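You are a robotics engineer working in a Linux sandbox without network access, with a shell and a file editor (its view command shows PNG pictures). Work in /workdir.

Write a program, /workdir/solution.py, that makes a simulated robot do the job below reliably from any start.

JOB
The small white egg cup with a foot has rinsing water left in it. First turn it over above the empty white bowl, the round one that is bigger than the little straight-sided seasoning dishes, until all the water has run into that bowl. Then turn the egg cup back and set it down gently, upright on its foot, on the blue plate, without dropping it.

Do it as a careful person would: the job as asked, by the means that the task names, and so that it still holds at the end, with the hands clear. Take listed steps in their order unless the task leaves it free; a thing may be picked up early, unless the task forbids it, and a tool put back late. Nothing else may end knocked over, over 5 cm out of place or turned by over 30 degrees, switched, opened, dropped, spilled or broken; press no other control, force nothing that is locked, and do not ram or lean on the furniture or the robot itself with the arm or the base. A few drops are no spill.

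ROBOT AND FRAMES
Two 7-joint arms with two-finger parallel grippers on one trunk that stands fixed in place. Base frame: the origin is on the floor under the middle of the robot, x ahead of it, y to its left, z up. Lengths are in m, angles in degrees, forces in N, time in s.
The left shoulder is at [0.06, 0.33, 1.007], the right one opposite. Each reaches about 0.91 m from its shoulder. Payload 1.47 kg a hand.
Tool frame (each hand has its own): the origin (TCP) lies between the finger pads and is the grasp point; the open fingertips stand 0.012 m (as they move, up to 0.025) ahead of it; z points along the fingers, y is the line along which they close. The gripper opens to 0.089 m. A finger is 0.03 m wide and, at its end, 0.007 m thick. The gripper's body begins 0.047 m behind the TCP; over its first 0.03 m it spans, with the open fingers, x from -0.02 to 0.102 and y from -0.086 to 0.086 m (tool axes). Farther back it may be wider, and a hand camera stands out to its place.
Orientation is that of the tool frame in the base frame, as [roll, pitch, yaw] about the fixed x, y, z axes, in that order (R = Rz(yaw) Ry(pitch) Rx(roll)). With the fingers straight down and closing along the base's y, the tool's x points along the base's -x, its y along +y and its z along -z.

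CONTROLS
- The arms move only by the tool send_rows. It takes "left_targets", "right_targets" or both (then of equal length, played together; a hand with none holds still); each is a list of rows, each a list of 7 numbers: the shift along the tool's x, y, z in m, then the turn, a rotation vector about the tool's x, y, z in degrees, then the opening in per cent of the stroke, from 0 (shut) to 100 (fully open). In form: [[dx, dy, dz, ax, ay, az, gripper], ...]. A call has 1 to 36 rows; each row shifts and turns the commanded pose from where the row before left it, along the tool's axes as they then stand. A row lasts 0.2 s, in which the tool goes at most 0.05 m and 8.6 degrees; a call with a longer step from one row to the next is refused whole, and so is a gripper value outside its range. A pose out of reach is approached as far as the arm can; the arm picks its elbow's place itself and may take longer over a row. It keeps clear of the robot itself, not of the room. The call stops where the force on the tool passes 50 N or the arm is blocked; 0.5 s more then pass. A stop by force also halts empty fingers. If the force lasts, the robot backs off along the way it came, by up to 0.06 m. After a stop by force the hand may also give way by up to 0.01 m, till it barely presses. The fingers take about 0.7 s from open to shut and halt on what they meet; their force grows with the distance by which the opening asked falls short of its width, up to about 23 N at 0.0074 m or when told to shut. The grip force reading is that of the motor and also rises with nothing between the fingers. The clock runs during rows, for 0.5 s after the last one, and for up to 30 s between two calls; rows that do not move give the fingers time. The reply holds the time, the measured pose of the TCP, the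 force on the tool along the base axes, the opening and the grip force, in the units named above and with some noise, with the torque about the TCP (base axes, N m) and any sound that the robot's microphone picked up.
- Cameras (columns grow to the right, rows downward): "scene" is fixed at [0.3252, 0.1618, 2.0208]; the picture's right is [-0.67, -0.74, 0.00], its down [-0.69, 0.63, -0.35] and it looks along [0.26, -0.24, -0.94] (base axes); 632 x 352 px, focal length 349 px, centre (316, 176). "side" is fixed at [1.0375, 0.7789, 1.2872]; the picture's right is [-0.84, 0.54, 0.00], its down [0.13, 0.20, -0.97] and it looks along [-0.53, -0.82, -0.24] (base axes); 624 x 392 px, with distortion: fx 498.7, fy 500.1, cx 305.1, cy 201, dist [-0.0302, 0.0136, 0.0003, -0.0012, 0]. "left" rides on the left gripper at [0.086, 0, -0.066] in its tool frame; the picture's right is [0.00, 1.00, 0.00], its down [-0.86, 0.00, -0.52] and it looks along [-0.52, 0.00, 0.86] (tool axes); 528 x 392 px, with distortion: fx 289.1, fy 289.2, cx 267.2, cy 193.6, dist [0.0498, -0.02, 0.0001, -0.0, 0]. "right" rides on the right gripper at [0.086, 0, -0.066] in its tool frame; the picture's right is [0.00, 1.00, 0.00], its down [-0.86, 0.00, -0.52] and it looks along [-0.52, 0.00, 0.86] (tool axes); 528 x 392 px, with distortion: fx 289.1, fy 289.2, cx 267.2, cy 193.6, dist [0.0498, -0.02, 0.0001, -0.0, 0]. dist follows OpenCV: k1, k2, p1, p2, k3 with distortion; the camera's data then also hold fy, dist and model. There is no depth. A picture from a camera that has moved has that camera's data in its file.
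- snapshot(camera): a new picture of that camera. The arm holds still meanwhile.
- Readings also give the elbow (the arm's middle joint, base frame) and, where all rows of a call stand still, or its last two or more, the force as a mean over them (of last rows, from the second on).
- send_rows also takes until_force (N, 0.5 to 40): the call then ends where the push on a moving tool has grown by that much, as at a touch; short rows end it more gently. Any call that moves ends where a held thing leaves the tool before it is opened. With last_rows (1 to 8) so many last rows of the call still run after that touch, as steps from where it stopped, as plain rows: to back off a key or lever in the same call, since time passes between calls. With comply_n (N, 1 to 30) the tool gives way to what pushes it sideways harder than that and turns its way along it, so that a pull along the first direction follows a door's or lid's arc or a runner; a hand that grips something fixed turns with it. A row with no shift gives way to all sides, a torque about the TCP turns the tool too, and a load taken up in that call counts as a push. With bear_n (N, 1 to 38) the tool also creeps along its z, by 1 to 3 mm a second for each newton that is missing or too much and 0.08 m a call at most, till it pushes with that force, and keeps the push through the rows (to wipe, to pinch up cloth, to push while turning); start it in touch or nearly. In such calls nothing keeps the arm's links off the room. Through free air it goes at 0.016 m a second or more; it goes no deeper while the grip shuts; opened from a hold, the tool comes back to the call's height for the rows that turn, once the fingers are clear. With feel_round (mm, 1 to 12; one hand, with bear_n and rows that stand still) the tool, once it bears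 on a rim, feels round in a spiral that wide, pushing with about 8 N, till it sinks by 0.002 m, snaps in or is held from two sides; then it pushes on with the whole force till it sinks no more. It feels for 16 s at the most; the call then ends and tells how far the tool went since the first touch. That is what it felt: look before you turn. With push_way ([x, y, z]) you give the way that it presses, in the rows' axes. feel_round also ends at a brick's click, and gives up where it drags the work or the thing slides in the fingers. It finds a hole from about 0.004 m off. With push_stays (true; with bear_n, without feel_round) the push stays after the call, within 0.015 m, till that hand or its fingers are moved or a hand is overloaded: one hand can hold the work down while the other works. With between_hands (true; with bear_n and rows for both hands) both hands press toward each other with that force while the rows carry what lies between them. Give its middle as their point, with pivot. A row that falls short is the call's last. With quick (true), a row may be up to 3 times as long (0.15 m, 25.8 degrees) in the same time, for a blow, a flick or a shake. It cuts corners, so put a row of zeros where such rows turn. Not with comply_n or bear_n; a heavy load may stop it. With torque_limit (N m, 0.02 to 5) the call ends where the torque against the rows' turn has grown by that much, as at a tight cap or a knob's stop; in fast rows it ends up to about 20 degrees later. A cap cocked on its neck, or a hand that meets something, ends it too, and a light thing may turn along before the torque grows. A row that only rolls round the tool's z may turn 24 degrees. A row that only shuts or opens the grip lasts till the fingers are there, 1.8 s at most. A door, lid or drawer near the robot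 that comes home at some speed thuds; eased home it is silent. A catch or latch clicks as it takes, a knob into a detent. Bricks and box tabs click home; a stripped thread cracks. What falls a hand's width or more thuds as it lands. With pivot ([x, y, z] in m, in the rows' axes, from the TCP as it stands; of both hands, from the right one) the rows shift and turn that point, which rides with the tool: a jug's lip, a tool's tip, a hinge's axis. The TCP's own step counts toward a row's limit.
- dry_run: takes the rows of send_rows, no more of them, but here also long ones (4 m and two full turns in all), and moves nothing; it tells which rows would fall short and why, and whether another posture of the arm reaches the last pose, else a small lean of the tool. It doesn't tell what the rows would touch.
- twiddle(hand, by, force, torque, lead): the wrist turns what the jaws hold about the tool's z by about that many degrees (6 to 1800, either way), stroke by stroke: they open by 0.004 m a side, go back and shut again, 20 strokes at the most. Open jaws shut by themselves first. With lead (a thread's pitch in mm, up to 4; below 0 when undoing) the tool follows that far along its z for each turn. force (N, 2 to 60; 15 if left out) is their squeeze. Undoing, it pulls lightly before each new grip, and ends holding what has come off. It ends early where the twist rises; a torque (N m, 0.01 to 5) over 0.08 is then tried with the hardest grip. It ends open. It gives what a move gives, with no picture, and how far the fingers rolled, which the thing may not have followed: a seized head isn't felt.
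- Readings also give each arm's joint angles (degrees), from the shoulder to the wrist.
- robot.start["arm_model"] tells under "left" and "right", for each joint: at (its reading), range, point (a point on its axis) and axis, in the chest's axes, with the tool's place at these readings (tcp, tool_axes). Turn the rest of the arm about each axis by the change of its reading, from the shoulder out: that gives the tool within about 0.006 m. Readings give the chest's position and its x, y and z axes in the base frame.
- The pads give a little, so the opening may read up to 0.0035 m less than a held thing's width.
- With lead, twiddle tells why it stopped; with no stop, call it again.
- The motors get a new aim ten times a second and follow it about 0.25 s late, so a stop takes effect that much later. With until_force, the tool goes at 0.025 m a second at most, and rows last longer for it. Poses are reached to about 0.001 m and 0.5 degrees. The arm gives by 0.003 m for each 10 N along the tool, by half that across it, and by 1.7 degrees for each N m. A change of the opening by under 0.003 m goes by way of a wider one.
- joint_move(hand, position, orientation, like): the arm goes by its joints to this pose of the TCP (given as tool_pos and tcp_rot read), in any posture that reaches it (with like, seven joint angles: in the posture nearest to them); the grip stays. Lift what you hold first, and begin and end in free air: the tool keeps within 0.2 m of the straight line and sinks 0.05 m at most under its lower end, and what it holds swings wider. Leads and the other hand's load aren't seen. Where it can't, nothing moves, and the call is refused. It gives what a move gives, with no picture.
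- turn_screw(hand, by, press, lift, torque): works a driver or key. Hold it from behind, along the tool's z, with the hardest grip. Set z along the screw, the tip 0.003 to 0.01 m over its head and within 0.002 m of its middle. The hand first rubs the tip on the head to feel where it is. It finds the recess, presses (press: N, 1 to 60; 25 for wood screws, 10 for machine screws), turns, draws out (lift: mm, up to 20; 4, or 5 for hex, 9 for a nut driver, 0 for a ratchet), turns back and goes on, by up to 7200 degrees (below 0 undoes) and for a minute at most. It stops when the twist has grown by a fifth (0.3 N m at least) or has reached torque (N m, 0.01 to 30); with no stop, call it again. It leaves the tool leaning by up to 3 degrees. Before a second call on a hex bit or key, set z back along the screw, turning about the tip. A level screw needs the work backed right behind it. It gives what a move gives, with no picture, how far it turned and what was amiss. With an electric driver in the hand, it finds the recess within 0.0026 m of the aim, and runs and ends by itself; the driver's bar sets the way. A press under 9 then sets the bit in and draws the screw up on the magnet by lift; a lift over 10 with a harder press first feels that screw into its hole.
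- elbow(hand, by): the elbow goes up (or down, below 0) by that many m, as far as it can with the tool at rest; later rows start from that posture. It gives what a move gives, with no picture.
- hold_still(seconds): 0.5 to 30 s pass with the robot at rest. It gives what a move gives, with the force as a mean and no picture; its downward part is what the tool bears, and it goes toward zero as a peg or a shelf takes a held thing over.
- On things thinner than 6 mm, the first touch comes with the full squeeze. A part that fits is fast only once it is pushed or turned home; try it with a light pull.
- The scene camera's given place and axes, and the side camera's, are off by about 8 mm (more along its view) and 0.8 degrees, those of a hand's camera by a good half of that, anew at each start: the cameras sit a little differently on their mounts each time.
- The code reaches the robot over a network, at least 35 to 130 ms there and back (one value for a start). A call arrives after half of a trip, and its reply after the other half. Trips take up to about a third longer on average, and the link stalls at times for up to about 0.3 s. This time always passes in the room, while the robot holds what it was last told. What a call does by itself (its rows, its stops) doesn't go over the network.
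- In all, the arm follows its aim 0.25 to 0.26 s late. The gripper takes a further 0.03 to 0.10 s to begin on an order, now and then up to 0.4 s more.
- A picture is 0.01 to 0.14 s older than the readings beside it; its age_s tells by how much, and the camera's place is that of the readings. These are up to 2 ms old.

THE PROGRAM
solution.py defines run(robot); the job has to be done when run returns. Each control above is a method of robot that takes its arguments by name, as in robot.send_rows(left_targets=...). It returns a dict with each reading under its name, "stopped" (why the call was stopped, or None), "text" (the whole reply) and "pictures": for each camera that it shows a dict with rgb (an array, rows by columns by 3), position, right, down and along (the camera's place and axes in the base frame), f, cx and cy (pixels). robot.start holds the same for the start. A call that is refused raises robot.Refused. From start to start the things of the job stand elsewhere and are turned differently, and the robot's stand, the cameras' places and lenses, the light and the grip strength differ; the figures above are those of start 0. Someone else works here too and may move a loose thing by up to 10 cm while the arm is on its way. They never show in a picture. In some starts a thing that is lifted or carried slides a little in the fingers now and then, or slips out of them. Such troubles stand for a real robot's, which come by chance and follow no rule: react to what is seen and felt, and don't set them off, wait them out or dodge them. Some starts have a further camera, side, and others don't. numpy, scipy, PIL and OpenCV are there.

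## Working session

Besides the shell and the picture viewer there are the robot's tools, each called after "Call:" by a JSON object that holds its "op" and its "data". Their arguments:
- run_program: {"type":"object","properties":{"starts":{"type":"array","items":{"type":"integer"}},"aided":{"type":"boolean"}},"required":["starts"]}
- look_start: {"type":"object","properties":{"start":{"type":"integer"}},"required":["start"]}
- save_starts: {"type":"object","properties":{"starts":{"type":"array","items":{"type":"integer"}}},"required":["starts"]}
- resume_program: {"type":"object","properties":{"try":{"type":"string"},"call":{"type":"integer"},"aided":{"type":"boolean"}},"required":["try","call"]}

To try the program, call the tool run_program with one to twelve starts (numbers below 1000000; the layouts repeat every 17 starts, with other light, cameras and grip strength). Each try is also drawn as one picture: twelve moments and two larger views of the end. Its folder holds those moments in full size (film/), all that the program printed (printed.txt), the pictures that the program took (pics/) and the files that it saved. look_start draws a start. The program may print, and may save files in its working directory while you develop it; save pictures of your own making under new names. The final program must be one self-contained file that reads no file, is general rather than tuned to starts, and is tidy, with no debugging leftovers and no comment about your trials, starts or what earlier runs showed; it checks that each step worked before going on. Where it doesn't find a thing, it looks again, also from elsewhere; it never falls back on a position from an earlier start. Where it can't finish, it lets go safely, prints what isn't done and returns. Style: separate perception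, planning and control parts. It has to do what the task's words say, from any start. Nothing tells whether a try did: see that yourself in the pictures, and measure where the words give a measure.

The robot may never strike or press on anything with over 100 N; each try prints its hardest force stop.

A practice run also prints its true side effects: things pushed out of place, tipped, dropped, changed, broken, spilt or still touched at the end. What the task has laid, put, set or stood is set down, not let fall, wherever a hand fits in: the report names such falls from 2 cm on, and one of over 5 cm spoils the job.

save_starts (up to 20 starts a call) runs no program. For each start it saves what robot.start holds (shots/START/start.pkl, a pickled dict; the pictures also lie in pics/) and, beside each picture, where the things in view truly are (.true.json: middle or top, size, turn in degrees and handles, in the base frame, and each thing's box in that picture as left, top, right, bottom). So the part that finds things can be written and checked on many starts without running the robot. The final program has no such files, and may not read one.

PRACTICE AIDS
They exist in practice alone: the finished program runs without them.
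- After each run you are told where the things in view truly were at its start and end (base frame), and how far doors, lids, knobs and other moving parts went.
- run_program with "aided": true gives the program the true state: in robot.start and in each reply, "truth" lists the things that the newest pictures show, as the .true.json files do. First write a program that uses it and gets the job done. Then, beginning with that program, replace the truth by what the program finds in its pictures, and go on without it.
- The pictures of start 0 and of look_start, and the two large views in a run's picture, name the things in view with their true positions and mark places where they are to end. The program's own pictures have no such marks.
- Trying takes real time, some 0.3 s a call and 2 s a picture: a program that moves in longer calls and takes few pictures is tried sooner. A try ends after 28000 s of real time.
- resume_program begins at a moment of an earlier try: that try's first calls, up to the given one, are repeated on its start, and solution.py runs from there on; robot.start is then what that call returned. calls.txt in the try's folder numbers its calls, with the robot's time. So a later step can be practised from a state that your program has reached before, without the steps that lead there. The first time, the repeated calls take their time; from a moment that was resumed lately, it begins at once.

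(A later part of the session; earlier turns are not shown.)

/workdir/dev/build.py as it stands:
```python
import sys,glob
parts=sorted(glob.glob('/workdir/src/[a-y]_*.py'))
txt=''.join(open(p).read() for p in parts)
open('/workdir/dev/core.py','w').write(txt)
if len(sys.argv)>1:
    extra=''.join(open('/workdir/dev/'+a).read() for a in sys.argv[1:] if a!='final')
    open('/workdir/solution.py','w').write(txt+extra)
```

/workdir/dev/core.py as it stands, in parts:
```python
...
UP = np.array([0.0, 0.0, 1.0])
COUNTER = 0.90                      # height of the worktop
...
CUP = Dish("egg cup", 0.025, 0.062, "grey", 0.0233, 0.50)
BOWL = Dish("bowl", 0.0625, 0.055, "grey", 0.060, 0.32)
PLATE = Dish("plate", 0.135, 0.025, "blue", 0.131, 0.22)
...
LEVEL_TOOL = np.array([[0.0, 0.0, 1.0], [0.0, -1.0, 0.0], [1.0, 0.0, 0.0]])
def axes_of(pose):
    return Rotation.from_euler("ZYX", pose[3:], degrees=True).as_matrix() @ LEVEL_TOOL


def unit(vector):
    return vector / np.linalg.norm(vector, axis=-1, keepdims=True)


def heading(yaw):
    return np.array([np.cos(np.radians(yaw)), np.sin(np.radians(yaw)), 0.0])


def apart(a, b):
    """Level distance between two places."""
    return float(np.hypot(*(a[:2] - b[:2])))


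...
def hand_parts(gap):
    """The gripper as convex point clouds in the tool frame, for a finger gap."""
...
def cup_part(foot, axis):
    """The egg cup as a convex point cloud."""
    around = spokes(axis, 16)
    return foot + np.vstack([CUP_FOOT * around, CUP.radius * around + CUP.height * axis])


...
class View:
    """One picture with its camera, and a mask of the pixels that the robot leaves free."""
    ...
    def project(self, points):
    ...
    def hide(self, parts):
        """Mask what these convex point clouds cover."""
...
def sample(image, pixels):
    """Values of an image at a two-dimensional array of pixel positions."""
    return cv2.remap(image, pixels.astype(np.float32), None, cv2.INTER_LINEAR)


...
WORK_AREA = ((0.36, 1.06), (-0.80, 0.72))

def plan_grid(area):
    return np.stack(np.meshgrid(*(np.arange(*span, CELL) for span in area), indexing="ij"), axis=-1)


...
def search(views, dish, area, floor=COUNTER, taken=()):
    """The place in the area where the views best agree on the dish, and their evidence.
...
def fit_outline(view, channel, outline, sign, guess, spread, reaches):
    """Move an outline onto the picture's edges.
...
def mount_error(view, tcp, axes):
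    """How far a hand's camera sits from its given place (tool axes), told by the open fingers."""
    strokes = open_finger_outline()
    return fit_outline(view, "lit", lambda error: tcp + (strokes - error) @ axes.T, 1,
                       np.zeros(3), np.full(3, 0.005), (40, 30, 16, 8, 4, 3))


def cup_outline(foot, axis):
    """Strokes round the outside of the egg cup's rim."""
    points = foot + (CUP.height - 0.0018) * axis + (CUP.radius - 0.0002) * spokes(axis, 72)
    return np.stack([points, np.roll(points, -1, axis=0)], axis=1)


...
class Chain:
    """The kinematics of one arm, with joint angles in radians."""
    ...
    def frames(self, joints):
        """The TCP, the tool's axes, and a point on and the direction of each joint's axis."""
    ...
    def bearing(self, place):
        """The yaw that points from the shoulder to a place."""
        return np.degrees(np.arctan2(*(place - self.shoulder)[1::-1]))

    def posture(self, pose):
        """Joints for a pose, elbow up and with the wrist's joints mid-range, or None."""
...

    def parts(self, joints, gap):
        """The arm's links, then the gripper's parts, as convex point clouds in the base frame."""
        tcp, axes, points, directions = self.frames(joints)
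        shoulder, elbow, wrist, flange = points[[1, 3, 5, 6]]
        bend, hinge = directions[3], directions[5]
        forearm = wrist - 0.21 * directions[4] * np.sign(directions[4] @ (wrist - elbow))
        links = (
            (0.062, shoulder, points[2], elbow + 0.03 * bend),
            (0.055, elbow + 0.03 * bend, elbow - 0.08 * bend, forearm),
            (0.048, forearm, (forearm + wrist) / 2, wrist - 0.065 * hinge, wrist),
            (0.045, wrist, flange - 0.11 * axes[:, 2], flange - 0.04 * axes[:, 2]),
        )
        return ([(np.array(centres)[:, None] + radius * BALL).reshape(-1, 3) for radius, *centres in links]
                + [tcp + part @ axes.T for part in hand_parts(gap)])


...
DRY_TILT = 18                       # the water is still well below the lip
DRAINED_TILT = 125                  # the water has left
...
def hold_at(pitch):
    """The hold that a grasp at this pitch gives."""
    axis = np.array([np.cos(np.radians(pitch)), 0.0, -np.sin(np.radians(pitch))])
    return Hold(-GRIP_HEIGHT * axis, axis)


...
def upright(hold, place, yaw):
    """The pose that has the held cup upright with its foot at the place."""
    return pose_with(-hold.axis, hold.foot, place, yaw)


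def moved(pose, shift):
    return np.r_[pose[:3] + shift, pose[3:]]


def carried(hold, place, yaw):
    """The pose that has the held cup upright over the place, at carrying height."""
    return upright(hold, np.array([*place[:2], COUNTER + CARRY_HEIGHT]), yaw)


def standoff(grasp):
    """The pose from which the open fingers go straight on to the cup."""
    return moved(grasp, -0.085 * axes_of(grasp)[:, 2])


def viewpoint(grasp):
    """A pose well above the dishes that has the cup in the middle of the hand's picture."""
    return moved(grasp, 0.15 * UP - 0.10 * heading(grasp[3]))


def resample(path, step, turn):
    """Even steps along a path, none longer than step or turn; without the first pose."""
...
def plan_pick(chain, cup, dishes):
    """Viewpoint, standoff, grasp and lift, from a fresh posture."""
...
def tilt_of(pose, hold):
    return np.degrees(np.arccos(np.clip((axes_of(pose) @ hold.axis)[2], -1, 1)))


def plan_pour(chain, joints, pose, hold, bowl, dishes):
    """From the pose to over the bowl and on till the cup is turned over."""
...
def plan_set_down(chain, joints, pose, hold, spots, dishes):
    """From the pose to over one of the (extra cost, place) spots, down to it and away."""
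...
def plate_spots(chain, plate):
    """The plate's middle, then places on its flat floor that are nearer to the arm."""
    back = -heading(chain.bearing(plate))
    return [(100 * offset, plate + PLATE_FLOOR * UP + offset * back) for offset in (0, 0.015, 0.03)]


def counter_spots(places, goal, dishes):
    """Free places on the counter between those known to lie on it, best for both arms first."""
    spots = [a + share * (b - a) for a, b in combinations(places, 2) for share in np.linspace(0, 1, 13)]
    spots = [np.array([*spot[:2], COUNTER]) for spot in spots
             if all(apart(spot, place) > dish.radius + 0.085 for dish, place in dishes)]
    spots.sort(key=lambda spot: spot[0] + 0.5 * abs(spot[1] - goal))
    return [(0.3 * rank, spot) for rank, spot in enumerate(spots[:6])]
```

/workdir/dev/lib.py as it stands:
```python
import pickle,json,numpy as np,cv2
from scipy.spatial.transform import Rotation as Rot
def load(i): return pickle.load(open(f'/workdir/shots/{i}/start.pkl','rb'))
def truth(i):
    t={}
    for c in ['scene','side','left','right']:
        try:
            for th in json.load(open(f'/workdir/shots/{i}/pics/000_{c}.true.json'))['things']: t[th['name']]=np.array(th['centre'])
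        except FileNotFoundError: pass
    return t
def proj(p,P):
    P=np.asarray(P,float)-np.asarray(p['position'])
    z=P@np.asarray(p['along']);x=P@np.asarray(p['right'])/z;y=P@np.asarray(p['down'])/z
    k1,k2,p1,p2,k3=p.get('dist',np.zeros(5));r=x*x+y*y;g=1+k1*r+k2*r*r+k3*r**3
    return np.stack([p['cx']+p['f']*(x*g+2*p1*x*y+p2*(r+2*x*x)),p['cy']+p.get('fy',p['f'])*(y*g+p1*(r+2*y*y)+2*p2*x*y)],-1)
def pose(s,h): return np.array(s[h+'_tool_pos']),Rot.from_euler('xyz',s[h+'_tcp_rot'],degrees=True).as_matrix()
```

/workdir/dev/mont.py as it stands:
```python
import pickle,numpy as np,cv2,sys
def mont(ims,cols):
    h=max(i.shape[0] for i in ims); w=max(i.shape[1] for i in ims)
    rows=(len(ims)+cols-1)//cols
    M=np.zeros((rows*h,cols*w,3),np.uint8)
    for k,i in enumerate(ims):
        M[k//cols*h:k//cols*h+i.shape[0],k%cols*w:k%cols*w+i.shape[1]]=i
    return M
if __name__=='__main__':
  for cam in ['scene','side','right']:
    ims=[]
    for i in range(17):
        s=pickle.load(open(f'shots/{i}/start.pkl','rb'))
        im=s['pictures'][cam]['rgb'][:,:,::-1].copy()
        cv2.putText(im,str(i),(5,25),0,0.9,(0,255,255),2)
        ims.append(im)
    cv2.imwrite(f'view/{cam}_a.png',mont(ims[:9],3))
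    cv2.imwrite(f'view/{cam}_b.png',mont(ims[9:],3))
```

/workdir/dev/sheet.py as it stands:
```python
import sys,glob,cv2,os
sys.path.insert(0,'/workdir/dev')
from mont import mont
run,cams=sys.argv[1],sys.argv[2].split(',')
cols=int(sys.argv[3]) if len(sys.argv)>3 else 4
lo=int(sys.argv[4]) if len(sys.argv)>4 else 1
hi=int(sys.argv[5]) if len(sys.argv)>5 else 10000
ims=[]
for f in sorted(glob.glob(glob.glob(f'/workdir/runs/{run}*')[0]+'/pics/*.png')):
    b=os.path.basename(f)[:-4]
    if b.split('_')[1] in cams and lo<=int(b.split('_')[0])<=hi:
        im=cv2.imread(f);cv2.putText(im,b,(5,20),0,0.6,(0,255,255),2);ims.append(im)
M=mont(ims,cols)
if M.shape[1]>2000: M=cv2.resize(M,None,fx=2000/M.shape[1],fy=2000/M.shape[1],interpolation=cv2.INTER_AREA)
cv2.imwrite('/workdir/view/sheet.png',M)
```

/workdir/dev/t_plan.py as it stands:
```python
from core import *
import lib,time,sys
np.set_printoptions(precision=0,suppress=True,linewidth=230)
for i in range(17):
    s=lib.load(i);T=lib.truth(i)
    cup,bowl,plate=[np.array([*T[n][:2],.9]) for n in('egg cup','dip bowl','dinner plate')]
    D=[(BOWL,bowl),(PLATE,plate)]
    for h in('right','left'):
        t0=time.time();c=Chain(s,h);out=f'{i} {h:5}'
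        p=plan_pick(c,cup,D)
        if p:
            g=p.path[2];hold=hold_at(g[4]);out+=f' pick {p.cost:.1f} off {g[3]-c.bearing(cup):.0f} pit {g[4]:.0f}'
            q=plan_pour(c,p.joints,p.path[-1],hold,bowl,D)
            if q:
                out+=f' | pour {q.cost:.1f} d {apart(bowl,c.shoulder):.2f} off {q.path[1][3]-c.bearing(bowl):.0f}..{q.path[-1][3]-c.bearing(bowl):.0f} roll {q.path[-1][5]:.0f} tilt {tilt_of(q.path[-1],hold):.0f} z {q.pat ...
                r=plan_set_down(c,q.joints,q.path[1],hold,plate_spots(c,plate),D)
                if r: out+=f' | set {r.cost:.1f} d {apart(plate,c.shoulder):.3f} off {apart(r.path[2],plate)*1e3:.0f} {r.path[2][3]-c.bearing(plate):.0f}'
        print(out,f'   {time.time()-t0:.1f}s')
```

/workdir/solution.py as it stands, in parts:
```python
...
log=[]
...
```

```bash
cd /workdir; python3 dev/sheet.py 003 right,side 4 19 34; cat runs/003_start4/printed.txt | head -60
```

```text
like [ 2.04451889e+01  3.02200462e+00  1.61860991e-02  1.30071778e+02
 -5.47755901e-02 -1.60939758e+01  4.14438120e-02]
[26.3, 3.0, -6.4, 130.2, -2.4, -16.2, 2.3] 5.9
5.9 [-0.2  0.2  0. ] [ 0.02  0.1  -0.06]
9.1 [-0.5 -0.6  0.6] [ 0.01  0.   -0.11]
11.7 [-0.1  0.8  0.5] [ 0.11  0.   -0.11]
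14.8 [-0.3  0.2 -0.3] [ 0.    0.   -0.15]
15.9 [-0.3  0.2 -0.2] [ 0.    0.   -0.15]
16.7 [-0.3  0.2 -0.3] [ 0.    0.   -0.15]
20.6 [0.  0.6 0.1] [ 0.08  0.1  -0.24]
21.7 [ 0.2 -0.8 -0.4] [-0.1   0.   -0.15]
23.3 [-0.5  0.3 -0.3] [ 0.01  0.   -0.11]
24.8 [26.1, 16.5, -6.9, 130.5, -3.5, -30.1, 4.2] [0.1 0.1 0.9] None [] 0.0888 [-0.3, 0.1, 0.5]
26.8 [23.1, 32.6, -4.5, 112.4, -5.1, -27.8, 6.6] [ 0.9 -0.1 -0.3] None [] 0.0888 [-0.5, -1.1, -0.6]
28.5 [24.8, 32.5, -5.8, 112.9, -3.5, -28.4, 5.4] [-0.7  0.   0. ] None [] 0.0487 [-0.2, 0.5, 0.9]
30.6 [23.4, 23.1, -4.4, 111.8, -5.0, -17.9, 5.6] [-0.1 -0.6  0.2] None [] 0.0487 [0.9, -0.5, -1.0]
34.2 [26.6, -10.2, -7.3, 155.4, 11.9, -28.7, -8.9] [ 0.5  0.5 -1.1] None [] 0.0487 [-0.1, -0.1, -0.8]
36.6 [-9.7, -17.3, 29.8, 145.6, 32.4, 3.9, -8.8] [ 0.1 -0.6  0.7] None [] 0.0487 [0.3, -0.3, -0.3]
39.4 [-31.6, -14.7, 47.1, 131.8, 18.0, 29.4, 35.4] [-0.6  0.5 -0.6] None [] 0.0487 [-0.3, -0.1, -1.2]
41.4 [-43.0, -10.5, 58.1, 126.8, 14.1, 32.9, 69.4] [ 0.4 -0.5  0.3] None [] 0.0487 [0.7, 0.7, -1.2]
43.9 [-46.6, -13.0, 61.2, 129.9, 23.0, 24.4, 100.8] [-0.4 -0.   0.5] None [] 0.0487 [-0.3, 0.2, 0.7]
46.3 [-34.2, -12.4, 53.8, 138.3, 46.8, 3.5, 102.1] [-0.6  0.3 -0.6] None [] 0.0487 [-0.9, 0.4, -1.0]
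50.0 [80.7, -9.5, -63.0, 153.2, 9.6, -42.3, 142.4] [ 0.8  0.  -0.5] None [] 0.0487 [0.3, 0.3, -1.1]
53.7 [19.2, 16.7, -8.2, 149.1, -1.3, -89.6, 175.1] [-0.1 -1.3 -0.4] None [] 0.0487 [-0.3, 0.1, -0.7]
67.1 [-12.7, -11.9, 25.3, 155.7, -7.9, -28.4, 10.8] [-0.7  0.9  0.2] None [] 0.0487 [0.1, -0.5, -1.3]
71.5 [51.5, 37.8, 1.4, 83.2, 57.8, -7.6, -55.6] [0.5 0.7 0.1] None [] 0.0487 [0.3, 0.4, -2.3]
73.2 [36.5, 44.8, 24.0, 84.4, 50.8, -18.8, -60.8] [-0.5  0.1 -0.2] None [] 0.0487 [-0.4, -0.1, -0.4]
75.9 [32.3, 47.9, 31.1, 83.4, 51.8, -22.0, -66.7] [-0.2 -0.7  3.3] stopped in row 9 (right hand): the force on the tool changed by as much as was asked; the commanded pose now lies on the row's line, as far along as the tool got [] 0.0487 [0.4, 0.8, -0.2]
time_s: 75.9
left_tool_pos: [0.35, 0.4488, 1.2]
left_tcp_rot: [179.8, 0.2, 179.9]
left_wrist_force: [0.6, 0.2, -0.2]
left_ft_torque: [-0.01, -0.03, -0.01]
left_finger_gap: 0.0888
left_finger_force: 0.0
left_joint angles: [58.8, -45.9, -39.4, 100.0, -30.5, 115.1, -165.1]
left_elbow: [-0.0059, 0.5026, 1.2408]
right_tool_pos: [0.6088, 0.2373, 0.9513]
right_tcp_rot: [-179.9, -62.9, 45.9]
right_wrist_force: [0.4, 0.8, -0.2]
right_ft_torque: [-0.01, -0.01, -0.05]
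right_finger_gap: 0.0487
right_finger_force: 27.5
right_joint angles: [32.3, 47.9, 31.1, 83.4, 51.8, -22.0, -66.7]
right_elbow: [0.255, -0.1758, 1.1699]
right joints allow a turn about the tool's z of: [350.0, -350.0]
chest position: [-0.0002, 0.0, 1.0069]
chest axes: [[1.0, 0.0, 0.0], [0.0, 1.0, 0.0], [0.0, 0.0, 1.0]]
stopped in row 9 (right hand): the force on the tool changed by as much as was asked; the commanded pose now lies on the row's line, as far along as the tool got
77.2 [32.4, 47.9, 31.1, 83.4, 51.8, -22.0, -66.7] [ 0.  -0.1 -0.2] None [] 0.0888 [0.7, 0.0, -0.1]
79.3 [14.7, 31.7, 47.3, 110.0, 45.5, -28.3, -57.8] [ 0.3 -0.7 -0.3] None [] 0.0888 [0.4, -0.1, -1.1]
```

View /workdir/view/sheet.png

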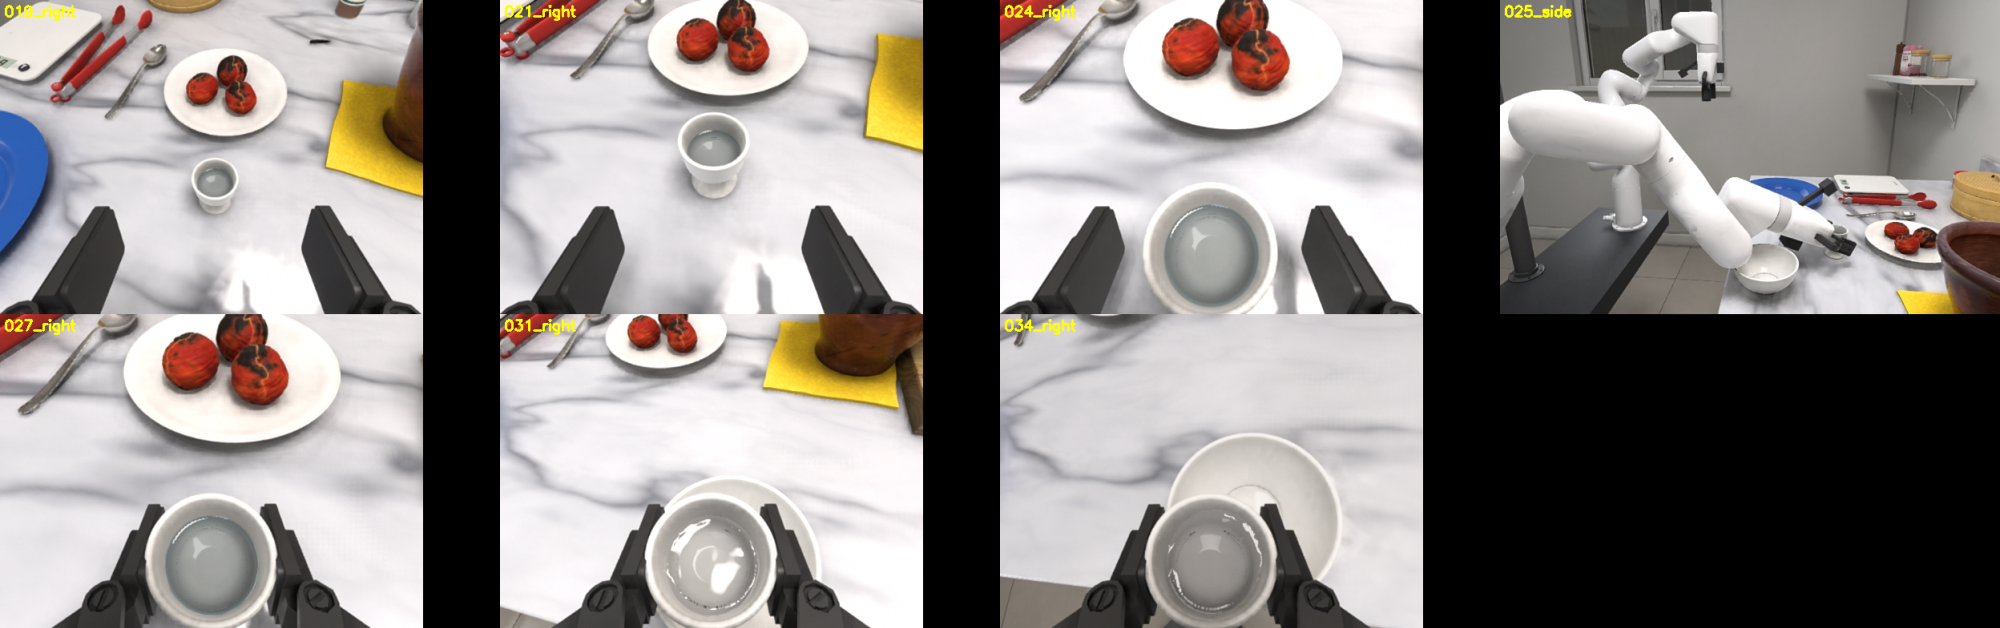

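```bash
cd /workdir; python3 - <<'EOF'
import re
p='src/b_perc.py';s=open(p).read()
s+='''

def cup_in_hand(view, tcp, axes, foot, axis):
    """The egg cup's foot and axis in the tool frame, near these, and the support of the fit.

    Between the pads the cup can shift along them and swing about the line of closing.
    """
    def state(values):
        swung = Rotation.from_rotvec([0, values[3], 0]).apply(axis)
        return foot + CUP.height * (axis - swung) + values[:3], swung

    def outline(values):
        return tcp + cup_outline(*state(values)) @ axes.T

    shifts = np.array(list(product(np.arange(-0.02, 0.02, 0.0007), [0], np.arange(-0.02, 0.02, 0.0007))))
    strokes = view.project(outline(np.zeros(4)) + (shifts @ axes.T)[:, None, None])
    middle = strokes.mean(axis=2)
    across = unit(strokes[:, :, 1] - strokes[:, :, 0])[..., ::-1] * [1, -1]
    grey = view.channels["grey"]
    step = np.abs(sample(grey, middle + 1.5 * across) - sample(grey, middle - 1.5 * across))
    score = np.mean(step / (step + 8) * sample(view.free, middle), axis=1)
    values, support = fit_outline(view, "grey", outline, 0, [*shifts[score.argmax()], 0],
                                  [0.003, 0.001, 0.003, 0.1], (5, 4, 3, 3))
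    return *state(values), support
'''
open(p,'w').write(s)
p='src/c_plan.py';s=open(p).read()
s=s.replace("moved(grasp, 0.15 * UP - 0.10 * heading(grasp[3]))","moved(grasp, 0.19 * UP - 0.11 * heading(grasp[3]))")
open(p,'w').write(s)
EOF
cat > src/d_ctrl.py <<'EOF'


# =============================================================================
# Control
# =============================================================================

HANDS = ("right", "left")
MAX_ROWS = 36
FOUND = {CUP: 0.12, BOWL: 0.10, PLATE: 0.15}    # least evidence for a dish
MAX_SHIFT = 0.13                                # how far a dish may have been moved


class Setback(Exception):
    """A step didn't work out; the job gets clear, looks again and goes on."""


class DeadEnd(Exception):
    """The job can't be finished."""


class Arm:
    """One arm, with its latest readings."""

    def __init__(self, robot, hand):
        self.robot, self.hand = robot, hand
        self.chain = Chain(robot.start, hand)
        self.opening = 100
        self.parked = False
        self.read(robot.start)

    def read(self, reply):
        self.tcp = np.array(reply[f"{self.hand}_tool_pos"])
        self.axes = Rotation.from_euler("xyz", reply[f"{self.hand}_tcp_rot"], degrees=True).as_matrix()
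        self.joints = np.radians(reply[f"{self.hand}_joint angles"])
        self.gap = reply[f"{self.hand}_finger_gap"]
        return reply["stopped"] if "stopped" in reply else None

    @property
    def pose(self):
        return np.r_[self.tcp, Rotation.from_matrix(self.axes @ LEVEL_TOOL.T).as_euler("ZYX", degrees=True)]

    def parts(self):
        """The links and the gripper's parts, as convex point clouds in the base frame."""
        gap = round(self.gap, 3)
        return (self.chain.parts(self.joints, gap)[:4],
                [self.tcp + part @ self.axes.T for part in hand_parts(gap)])

    def send(self, rows, **options):
        rows = [[*map(float, row), self.opening] for row in rows]
        return self.read(self.robot.send_rows(**{f"{self.hand}_targets": rows}, **options))

    def play(self, path, step, turn, **options):
        """Go through the poses. Returns why the arm was stopped, if it was."""
        here = self.pose
        here[5] += 360 * round((path[0][5] - here[5]) / 360)
        poses = resample(np.vstack([here, *path]), step, turn)
        for first in range(0, len(poses), MAX_ROWS):
            tcp, axes, rows = self.tcp, self.axes, []
            for pose in poses[first:first + MAX_ROWS]:
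                turned = axes_of(pose)
                rows.append(np.r_[axes.T @ (pose[:3] - tcp),
                                  Rotation.from_matrix(axes.T @ turned).as_rotvec(degrees=True)])
                tcp, axes = pose[:3], turned
            stopped = self.send(rows, **options)
            if stopped:
                return stopped
            self.check_at(pose)
        return None

    def follow(self, path, step=0.015, turn=4):
        stopped = self.play(path, step, turn)
        if stopped:
            raise Setback(stopped)

    def check_at(self, pose):
        turn = Rotation.from_matrix(self.axes.T @ axes_of(pose)).magnitude()
        if np.linalg.norm(pose[:3] - self.tcp) > 0.008 or turn > np.radians(4):
            raise Setback(f"the {self.hand} hand fell short of its aim")

    def swing(self, position, axes, joints):
        """Go through free air to a place and turn of the tool, in the posture nearest to the joints."""
        angles = Rotation.from_matrix(axes).as_euler("xyz", degrees=True)
        stopped = self.read(self.robot.joint_move(hand=self.hand, position=position.tolist(),
                                                  orientation=angles.tolist(), like=np.degrees(joints).tolist()))
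        if stopped:
            raise Setback(stopped)

    def swing_to(self, pose):
        self.parked = False
        self.swing(pose[:3], axes_of(pose), self.chain.posture(pose))
        self.check_at(pose)

    def park(self):
        """Turn the arm about its shoulder to its own side, out of the way and out of the pictures."""
        if not self.parked:
            joints = self.chain.parking(self.joints)
            self.swing(*self.chain.frames(joints)[:2], joints)
            self.parked = True

    def grip(self, opening):
        self.opening = opening
        self.send([np.zeros(6)])

    def wait(self, seconds):
        self.read(self.robot.hold_still(seconds=seconds))


class Job:
    """The steps of the job, and what is known so far."""

    def __init__(self, robot):
        self.robot = robot
        self.arms = {hand: Arm(robot, hand) for hand in HANDS}
        self.fixed = [name for name in robot.start["pictures"] if name not in HANDS]
        self.mounts = {name: np.zeros(3) for name in robot.start["pictures"]}
        self.places = {}
        self.arm = None
        self.hold = None
        self.emptied = False

    # ---- looking ------------------------------------------------------------

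    def view(self, camera, picture=None):
        """A View from a camera, set right by its mounting error and with the robot masked."""
        picture = picture or self.robot.snapshot(camera=camera)["pictures"][camera]
        if camera in HANDS:
            view = View(picture, self.arms[camera].axes @ self.mounts[camera], slack=0.008)
        else:
            view = View(picture, self.mounts[camera])
        for hand, arm in self.arms.items():
            links, gripper = arm.parts()
            view.hide(gripper if hand == camera else links + gripper)
        return view

    def survey(self):
        """Calibrate the cameras and find the three dishes."""
        pictures = self.robot.start["pictures"]
        for hand, arm in self.arms.items():
            error, support = mount_error(View(pictures[hand]), arm.tcp, arm.axes)
            if support > 0.4:
                self.mounts[hand] = error
        views = {name: self.view(name, picture) for name, picture in pictures.items()}
        for dish in (PLATE, BOWL, CUP):
            place, evidence = search(list(views.values()), dish, WORK_AREA, taken=self.places.items())
            if evidence < FOUND[dish]:
                raise DeadEnd(f"the {dish.name} wasn't found")
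            self.places[dish] = place
        for name in self.fixed:
            sightings = [(search([views[name]], dish, around(place, 0.04)), place)
                         for dish, place in self.places.items()]
            offsets = [place - seen for (seen, evidence), place in sightings if evidence > 0.15]
            if offsets:
                self.mounts[name] = np.mean(offsets, axis=0)

    def look(self, *dishes):
        """Update the places of these dishes. Returns those that were seen."""
        views = [self.view(camera) for camera in (self.arm.hand, *self.fixed)]
        if self.hold:
            for view in views:
                view.hide([self.arm.tcp + cup_part(*self.hold) @ self.arm.axes.T])
        seen = []
        for dish in dishes:
            others = [(other, place) for other, place in self.obstacles() if other is not dish and dish is not CUP]
            floor = self.places[dish][2]
            place, evidence = search(views, dish, around(self.places[dish], MAX_SHIFT), floor, others)
            self.note("look", dish, place, evidence)
            if evidence > FOUND[dish]:
                self.places[dish] = place
                seen.append(dish)
        return seen

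    def note(self, *what):
        pass

    def obstacles(self):
        return [(dish, self.places[dish]) for dish in (BOWL, PLATE)]

    def check_hold(self):
        """Make sure that the cup is still held, and measure how it sits."""
        arm = self.arm
        if not 0.035 < arm.gap < 0.056:
            self.hold = None
            raise Setback("the egg cup isn't in the hand")
        foot, axis, support = cup_in_hand(self.view(arm.hand), arm.tcp, arm.axes, *self.hold)
        self.note("hold", foot, axis, support)

    # ---- the steps ----------------------------------------------------------

    def pick(self):
        hand, plan = choose_arm({hand: arm.chain for hand, arm in self.arms.items()}, self.places, self.emptied)
        if plan is None:
            raise DeadEnd("neither arm can take the egg cup")
        for other in set(HANDS) - {hand}:
            self.arms[other].park()
        arm = self.arm = self.arms[hand]
        high, near, grasp, _ = plan.path
        planned = dict(self.places)
        arm.swing_to(high)
        for pose in (high, near):
            if pose is near:
                arm.follow([moved(near, self.places[CUP] - planned[CUP])], 0.03)
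            if CUP not in self.look(CUP, BOWL, PLATE):
                raise Setback("the egg cup isn't in sight")
            for dish, place in planned.items():
                if apart(self.places[dish], place) > 0.022:
                    raise Setback(f"the {dish.name} has been moved")
        hold = hold_at(grasp[4])
        arm.follow([upright(hold, self.places[CUP], grasp[3])])
        self.note("open", *cup_in_hand(self.view(arm.hand), arm.tcp, arm.axes, *hold))
        arm.grip(0)
        self.hold = hold
        self.check_hold()
        arm.follow([carried(self.hold, self.places[CUP], grasp[3])], 0.01)
        self.check_hold()

    def pour(self):
        arm = self.arm
        self.look(BOWL, PLATE)
        bowl = self.places[BOWL]
        plan = plan_pour(arm.chain, arm.joints, arm.pose, self.hold, bowl, self.obstacles())
        if plan is None:
            return self.put_aside()
        path = plan.path[1:]
        tilts = np.array([tilt_of(pose, self.hold) for pose in path])
        dry, drained = np.searchsorted(tilts, [DRY_TILT, DRAINED_TILT])
        arm.follow(path[:1], 0.012)
        self.check_hold()
        arm.follow(path[1:dry + 1], 0.012, 3)
        self.check_hold()
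        if BOWL not in self.look(BOWL) or apart(self.places[BOWL], bowl) > 0.02:
            arm.follow(path[dry - 1::-1], 0.012, 3)
            raise Setback("the bowl isn't under the egg cup")
        path[dry + 1:, :3] += self.places[BOWL] - bowl
        arm.follow(path[dry + 1:drained + 1], 0.02, 4)
        arm.follow(path[drained + 1:], 0.02, 5)
        arm.wait(2)
        self.check_hold()
        self.emptied = True
        arm.follow(path[-2::-1], 0.02, 6)
        self.check_hold()

    def set_down(self):
        arm = self.arm
        self.look(PLATE)
        plate = self.places[PLATE]
        plan = plan_set_down(arm.chain, arm.joints, arm.pose, self.hold,
                             plate_spots(arm.chain, plate), self.obstacles())
        if plan is None:
            return self.put_aside()
        _, over, down, _ = plan.path
        arm.follow([over], 0.02)
        self.check_hold()
        if PLATE not in self.look(PLATE) or apart(self.places[PLATE], plate) > 0.02:
            raise Setback("the plate isn't under the egg cup")
        self.lower(moved(down, self.places[PLATE] - plate))

    def put_aside(self):
        """Stand the cup on the counter where the other arm can take it."""
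        arm = self.arm
        other = self.arms[HANDS[arm.hand == HANDS[0]]]
        spots = counter_spots(other.chain, self.places.values(), self.obstacles())
        plan = plan_set_down(arm.chain, arm.joints, arm.pose, self.hold, spots, self.obstacles())
        if plan is None:
            raise DeadEnd("the next step is out of reach")
        _, over, down, _ = plan.path
        arm.follow([over], 0.012)
        self.check_hold()
        self.lower(down)

    def lower(self, down):
        """Lower the cup till it touches, let go and get clear."""
        arm = self.arm
        arm.follow([moved(down, 0.02 * UP)])
        stopped = arm.play([moved(down, -0.015 * UP)], 0.002, 4, until_force=2.5)
        self.note("touch", stopped, arm.tcp - down[:3])
        if not stopped:
            raise Setback("the egg cup touched nothing")
        self.check_hold()
        foot = arm.tcp + arm.axes @ self.hold.foot
        self.places[CUP] = np.array([*foot[:2], (down[:3] + axes_of(down) @ self.hold.foot)[2]])
        arm.grip(100)
        self.hold = None
        pose = arm.pose
        arm.follow([standoff(pose)])
        seen = self.look(CUP)
        arm.follow([viewpoint(pose)], 0.03)
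        self.look(CUP, BOWL, PLATE)

    def done(self):
        return self.emptied and not self.hold and apart(self.places[CUP], self.places[PLATE]) < 0.05

    def recover(self):
        arm = self.arm
        if self.hold and not 0.035 < arm.gap < 0.056:
            self.hold = None
        if self.hold:
            arm.follow([carried(self.hold, arm.tcp + arm.axes @ self.hold.foot, arm.pose[3])], 0.012)
        else:
            self.note("lost")
            arm.grip(100)
            pose = arm.pose
            arm.follow([np.r_[pose[:2], 1.14, pose[3], 30, 0]], 0.03)
            self.look(CUP, BOWL, PLATE)

    def do(self):
        self.survey()
        for _ in range(14):
            try:
                if self.done():
                    return
                if not self.hold:
                    self.pick()
                elif not self.emptied:
                    self.pour()
                else:
                    self.set_down()
            except Setback as setback:
                print(f"Setback: {setback}.")
                self.recover()
        raise DeadEnd("too many setbacks")


def run(robot):
    job = Job(robot)
    try:
        job.do()
        print("Done: the egg cup is emptied into the bowl and stands on the plate.")
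    except (DeadEnd, Setback, robot.Refused) as reason:
        print(f"Not done: {reason}.")
EOF
python3 - <<'EOF'
p='/workdir/src/b_perc.py';s=open(p).read()
s=s.replace('''def plan_grid(area):''','''def around(place, reach):
    return [(middle - reach, middle + reach) for middle in place[:2]]


def plan_grid(area):''')
open(p,'w').write(s)
p='/workdir/src/c_plan.py';s=open(p).read()
s=s.replace('''    def parts(self, joints, gap):''','''    def parking(self, joints):
        """These joints with the first turned so that the hand is out at the arm's own side."""
        turn = np.sign(self.shoulder[1]) * 50 - self.bearing(self.frames(joints)[0])
        first = joints[0] + np.radians(turn) * np.sign(self.directions[0, 2])
        return np.r_[np.clip(first, *(0.95 * self.limits[0])), joints[1:]]

    def parts(self, joints, gap):''')
i=s.index('def counter_spots')
s=s[:i]+'''def counter_spots(taker, places, dishes):
    """Free places on the counter, between those known to lie on it, where the taker can grasp the cup."""
    spots = [a + share * (b - a) for a, b in combinations(places, 2) for share in np.linspace(0, 1, 13)]
    spots = [np.array([*spot[:2], COUNTER]) for spot in spots
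             if all(apart(spot, place) > dish.radius + 0.07 for dish, place in dishes)]
    spots.sort(key=lambda spot: apart(spot, taker.shoulder))
    plans = [(plan_pick(taker, spot, dishes), spot) for spot in spots[:8]]
    return [(plan.cost, spot) for plan, spot in plans if plan]


def choose_arm(chains, places, emptied):
    """The hand that gets furthest with the job, at the least cost, and its Plan for the pick."""
    dishes = [(dish, places[dish]) for dish in (BOWL, PLATE)]
    ranking = []
    for hand, chain in chains.items():
        steps = [plan_pick(chain, places[CUP], dishes)]
        if steps[0] is None:
            continue
        pose, hold = steps[0].path[-1], hold_at(steps[0].path[-1][4])
        if not emptied:
            steps.append(plan_pour(chain, steps[-1].joints, pose, hold, places[BOWL], dishes))
            pose = steps[-1] and steps[-1].path[1]
        if steps[-1]:
            spots = plate_spots(chain, places[PLATE])
            steps.append(plan_set_down(chain, steps[-1].joints, pose, hold, spots, dishes))
        costs = [step.cost for step in steps if step]
        ranking.append((-len(costs), sum(costs), hand, steps[0]))
    return min(ranking)[2:] if ranking else (None, None)
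'''
open(p,'w').write(s)
EOF
python3 dev/build.py; cd dev; python3 t_plan.py; python3 - <<'EOF'
from core import *
import lib
np.set_printoptions(precision=2,suppress=True,linewidth=230)
for i in range(0,17,3):
    s=lib.load(i)
    for h in HANDS:
        c=Chain(s,h);q=np.radians(s[h+'_joint angles']);k=c.parking(q);print(i,h,np.degrees(q),c.frames(q)[0],np.degrees(k[0]),c.frames(k)[0],c.frames(k)[2][3],np.degrees(c.limits[0]))
print(np.degrees(c.limits))
EOF
```

```text
0 right pick 1.3 off 0 pit 30 | pour 6.0 d 0.63 off -5..-55 roll -172 tilt 165 z 1.127 | set 2.5 d 0.834 off 0 0    0.8s
0 left  pick 1.5 off 45 pit 30    0.7s
1 right pick 1.4 off 0 pit 30 | pour 5.2 d 0.74 off -5..-55 roll -172 tilt 165 z 1.127 | set 5.3 d 0.916 off 30 0    0.7s
1 left  pick 1.5 off 45 pit 30 | pour 5.3 d 0.72 off 60..60 roll 172 tilt 165 z 1.127 | set 2.3 d 0.660 off 0 30    0.7s
2 right pick 1.6 off -45 pit 30 | pour 5.6 d 0.59 off -60..-60 roll -172 tilt 165 z 1.127 | set 2.6 d 0.831 off 0 -30    0.8s
2 left  pick 2.2 off -30 pit 30 | pour 7.4 d 0.79 off -5..-55 roll -172 tilt 165 z 1.127 | set 2.8 d 0.607 off 0 -30    0.7s
3 right pick 1.4 off 0 pit 30 | pour 5.4 d 0.53 off 5..55 roll 172 tilt 165 z 1.127 | set 3.7 d 0.826 off 0 15    0.8s
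3 left  pick 1.3 off 0 pit 30 | pour 5.1 d 0.78 off 5..55 roll 172 tilt 165 z 1.127 | set 3.6 d 0.542 off 0 30    0.6s
4 right pick 1.5 off -45 pit 30 | pour 5.9 d 0.53 off -60..-60 roll -172 tilt 165 z 1.127 | set 2.3 d 0.790 off 0 -30    0.8s
4 left  pick 1.1 off 0 pit 30 | pour 4.9 d 0.74 off 5..55 roll 172 tilt 165 z 1.127 | set 3.3 d 0.557 off 0 -15    0.7s
5 right pick 1.1 off 0 pit 30 | pour 6.4 d 0.59 off -20..-70 roll -172 tilt 165 z 1.127 | set 2.5 d 0.814 off 0 -15    1.1s
5 left  pick 1.5 off 0 pit 30    1.0s
6 right pick 1.9 off -60 pit 30 | pour 5.6 d 0.69 off -60..-60 roll -172 tilt 165 z 1.127 | set 3.5 d 0.888 off 0 -15    0.9s
6 left  pick 1.4 off 0 pit 30    0.9s
7 right pick 1.8 off -60 pit 30 | pour 5.9 d 0.59 off -60..-60 roll -172 tilt 165 z 1.127 | set 2.4 d 0.730 off 0 -30    0.9s
7 left  pick 1.5 off 45 pit 30    0.7s
8 right pick 1.7 off -60 pit 30 | pour 5.0 d 0.60 off -60..-60 roll -172 tilt 165 z 1.127 | set 2.7 d 0.852 off 0 -30    0.8s
8 left  pick 1.4 off 0 pit 30    1.0s
9 right pick 1.3 off 0 pit 30 | pour 12.7 d 0.60 off 0..0 roll 172 tilt 165 z 1.127 | set 5.2 d 0.878 off 0 15    0.9s
9 left  pick 1.4 off 0 pit 30    0.9s
10 right pick 1.4 off 0 pit 30 | pour 4.9 d 0.70 off -5..-55 roll -172 tilt 165 z 1.127 | set 1.7 d 0.786 off 0 0    0.7s
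10 left  pick 1.1 off 0 pit 30    0.5s
11 right pick 1.3 off 0 pit 30 | pour 10.4 d 0.62 off -60..-60 roll -172 tilt 165 z 1.127 | set 2.5 d 0.822 off 0 -30    0.9s
11 left  pick 1.5 off 45 pit 30    0.7s
12 right pick 1.3 off 0 pit 30 | pour 5.2 d 0.67 off -5..-55 roll -172 tilt 165 z 1.127 | set 1.8 d 0.773 off 0 0    0.7s
12 left  pick 1.5 off 45 pit 30    0.7s
13 right pick 1.5 off -45 pit 30 | pour 5.5 d 0.66 off -60..-60 roll -172 tilt 165 z 1.127 | set 3.4 d 0.883 off 0 -15    0.8s
13 left  pick 1.2 off 0 pit 30    0.8s
14 right pick 1.2 off 0 pit 30 | pour 6.1 d 0.61 off -20..-70 roll -172 tilt 165 z 1.127 | set 2.6 d 0.836 off 0 -15    1.1s
14 left  pick 1.1 off 0 pit 30    0.9s
15 right pick 1.1 off 0 pit 30 | pour 5.0 d 0.70 off -5..-55 roll -172 tilt 165 z 1.127    1.0s
15 left     0.2s
16 right pick 1.5 off -45 pit 30 | pour 5.7 d 0.68 off -40..10 roll 172 tilt 165 z 1.127 | set 3.4 d 0.884 off 0 -15    0.8s
16 left  pick 1.1 off 0 pit 30    0.6s
0 right [  72.8  -20.6  -29.7   80.7  -11.3  116.9 -140.5] [ 0.34 -0.19  1.27] -4.0125588203602325 [ 0.26 -0.57  1.27] [-0.   -0.35  1.3 ] [-175.  175.]
0 left [  38.2  -13.4    3.4   76.6    0.9  116.7 -138.1] [0.3  0.11 1.28] -54.65761135338347 [0.27 0.58 1.28] [0.05 0.31 1.3 ] [-175.  175.]
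3 right [  65.2  -20.9  -24.5   95.4   -8.7  103.6 -139.9] [ 0.36 -0.15  1.21] -15.537271665413805 [ 0.29 -0.6   1.21] [-0.   -0.34  1.3 ] [-175.  175.]
3 left [  38.8   -8.4    3.8   67.1    0.6  121.2 -137.1] [0.31 0.1  1.3 ] -54.71252734226489 [0.28 0.59 1.3 ] [0.07 0.34 1.3 ] [-175.  175.]
6 right [  70.8  -24.2  -27.8   92.1  -11.7  109.2 -138.8] [ 0.35 -0.18  1.23] -7.111151703946073 [ 0.27 -0.58  1.23] [-0.02 -0.34  1.29] [-175.  175.]
6 left [  67.5  -19.3  -26.1   94.    -8.6  103.4 -139.3] [0.37 0.14 1.21] -14.24818693074823 [0.29 0.61 1.21] [0.   0.34 1.3 ] [-175.  175.]
9 right [  61.4  -17.   -21.8   92.9   -6.4  102.9 -140.9] [ 0.37 -0.13  1.21] -21.131204828313837 [ 0.3  -0.61  1.21] [ 0.02 -0.33  1.3 ] [-175.  175.]
9 left [  50.9  -13.9  -13.5   91.1   -3.3  102.4 -142.8] [0.37 0.12 1.21] -32.920174129185035 [0.3  0.62 1.21] [0.04 0.33 1.3 ] [-175.  175.]
12 right [  71.6  -30.4  -27.6  100.5  -14.2  106.6 -136.8] [ 0.34 -0.19  1.21] -4.523528457916625 [ 0.26 -0.57  1.21] [-0.05 -0.35  1.28] [-175.  175.]
12 left [  33.2   -7.9    3.7   85.6    0.5  102.2 -143.1] [0.38 0.08 1.21] -54.238754034734015 [0.32 0.64 1.21] [0.07 0.34 1.3 ] [-175.  175.]
15 right [  70.7  -25.1  -27.6   93.2  -12.   109.  -138.6] [ 0.35 -0.18  1.23] -6.902067595734147 [ 0.27 -0.58  1.23] [-0.02 -0.34  1.29] [-175.  175.]
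15 left [  53.8  -19.4  -16.7   95.5   -5.6  103.1 -143.2] [0.36 0.15 1.21] -26.938256171713164 [0.29 0.6  1.21] [0.01 0.32 1.3 ] [-175.  175.]
[[-175.  175.]
 [-116.  118.]
 [-175.  175.]
 [  -3.  181.]
 [-175.  175.]
 [ -95.  178.]
 [-175.  175.]]
```

```bash
cd /workdir; cat > dev/hook.py <<'EOF'


# ---- practice-only logging hook ----
import pickle as _pickle
np.set_printoptions(precision=1, suppress=True, linewidth=200)
_NAMES = {"egg cup": "egg cup", "bowl": "dip bowl", "plate": "dinner plate"}


class _Proxy:
    def __init__(self, robot):
        self._robot, self.start, self.Refused = robot, robot.start, robot.Refused
        self.n, self.log, self.truth, self.job, self.t = 0, [], {}, None, 0
        self._see(robot.start, "start")

    def _see(self, reply, name):
        for t in reply.get("truth") or []:
            old = self.truth.get(t["name"])
            c = np.array(t["centre"])
            held = self.job and self.job.hold and t["name"] == "egg cup"
            if old is not None and not held and np.linalg.norm(c - old["centre"]) > 0.004:
                print(f"   TRUTH call {self.n} {name}: {t['name']} {np.array(old['centre'])*1e3} -> {c*1e3} tilt {t.get('tilt')}"
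                      f" tcp {self.job.arm.tcp*1e3 if self.job.arm else None}")
            self.truth[t["name"]] = t

    def __getattr__(self, name):
        def call(**kw):
            reply = getattr(self._robot, name)(**kw)
            self.n += 1
            self.t = reply.get("time_s", self.t)
            self._see(reply, name)
            odd = {k: v for k, v in reply.items() if "reach" in k or "heard" in k or (k == "stopped" and v)}
            if odd:
                print(f"   call {self.n} {name} t={self.t}: {odd}")
            job = self.job
            if name == "snapshot":
                self.log.append(dict(n=self.n, cam=kw["camera"], pic=dict(reply["pictures"][kw["camera"]]), truth=dict(self.truth),
                                     hand=job.arm and job.arm.hand, hold=job.hold and tuple(job.hold),
                                     places={d.name: p for d, p in job.places.items()}, mounts=dict(job.mounts),
                                     arms={h: dict(tcp=a.tcp, axes=a.axes, joints=a.joints, gap=a.gap) for h, a in job.arms.items()}))
            return reply
        return call


def _note(self, what, *a):
    P = self.robot
    T = P.truth
    head = f"{P.n:3} {P.t:5.1f} {what}"
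    if what == "look":
        dish, place, evidence = a
        t = T.get(_NAMES[dish.name])
        print(head, f"{dish.name:8} ev {evidence:.2f}", ((place - t["centre"])[:2] if t else place) * 1e3)
    elif what in ("hold", "open"):
        foot, axis, support = a
        arm = self.arm
        t = T.get("egg cup")
        mid = foot + 0.031 * axis
        out = f"gap {arm.gap*1e3:.1f} mid {mid*1e3} swing {np.degrees(np.arctan2(-axis[2], axis[0])):.1f} sup {support:.2f}"
        if t:
            out += f" | true mid {arm.axes.T @ (np.array(t['centre']) - arm.tcp)*1e3} tilt {t.get('tilt')} nominal {tilt_of(arm.pose, self.hold) if self.hold else 0:.1f}"
        print(head, out)
    else:
        print(head, *[x * 1e3 if isinstance(x, np.ndarray) else str(x)[:60] for x in a])


Job.note = _note
_init = Job.__init__


def _init2(self, robot):
    robot.job = None
    _init(self, robot)
    robot.job = self


Job.__init__ = _init2
_run = run


def run(robot):
    proxy = _Proxy(robot)
    try:
        _run(proxy)
    finally:
        print("hand", proxy.job.arm and proxy.job.arm.hand, "mounts", {k: v * 1e3 for k, v in proxy.job.mounts.items()}, "t", proxy.t)
        start = {k: v for k, v in robot.start.items()}
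        _pickle.dump((start, proxy.log), open("log.pkl", "wb"))
EOF
python3 dev/build.py hook.py; python3 -c "import ast;ast.parse(open('solution.py').read())"; cat shots/0/pics/000_scene.true.json | head -c 1500
```

```text
{"time_s": 0.0, "things": [{"name": "egg cup", "centre": [0.654, -0.078, 0.931], "size": [0.05, 0.05, 0.062], "yaw": 21.0, "tilt": 0, "foot_top_z": [0.9, 0.962], "box": [297, 164, 312, 183]}, {"name": "dip bowl", "centre": [0.692, -0.36, 0.927], "size": [0.125, 0.123, 0.055], "yaw": 20.0, "tilt": 0, "foot_top_z": [0.9, 0.955], "box": [339, 97, 375, 130]}, {"name": "dinner plate", "centre": [0.665, 0.244, 0.912], "size": [0.27, 0.266, 0.025], "yaw": -167.0, "tilt": 0, "foot_top_z": [0.9, 0.925], "box": [183, 197, 269, 283]}]}
```

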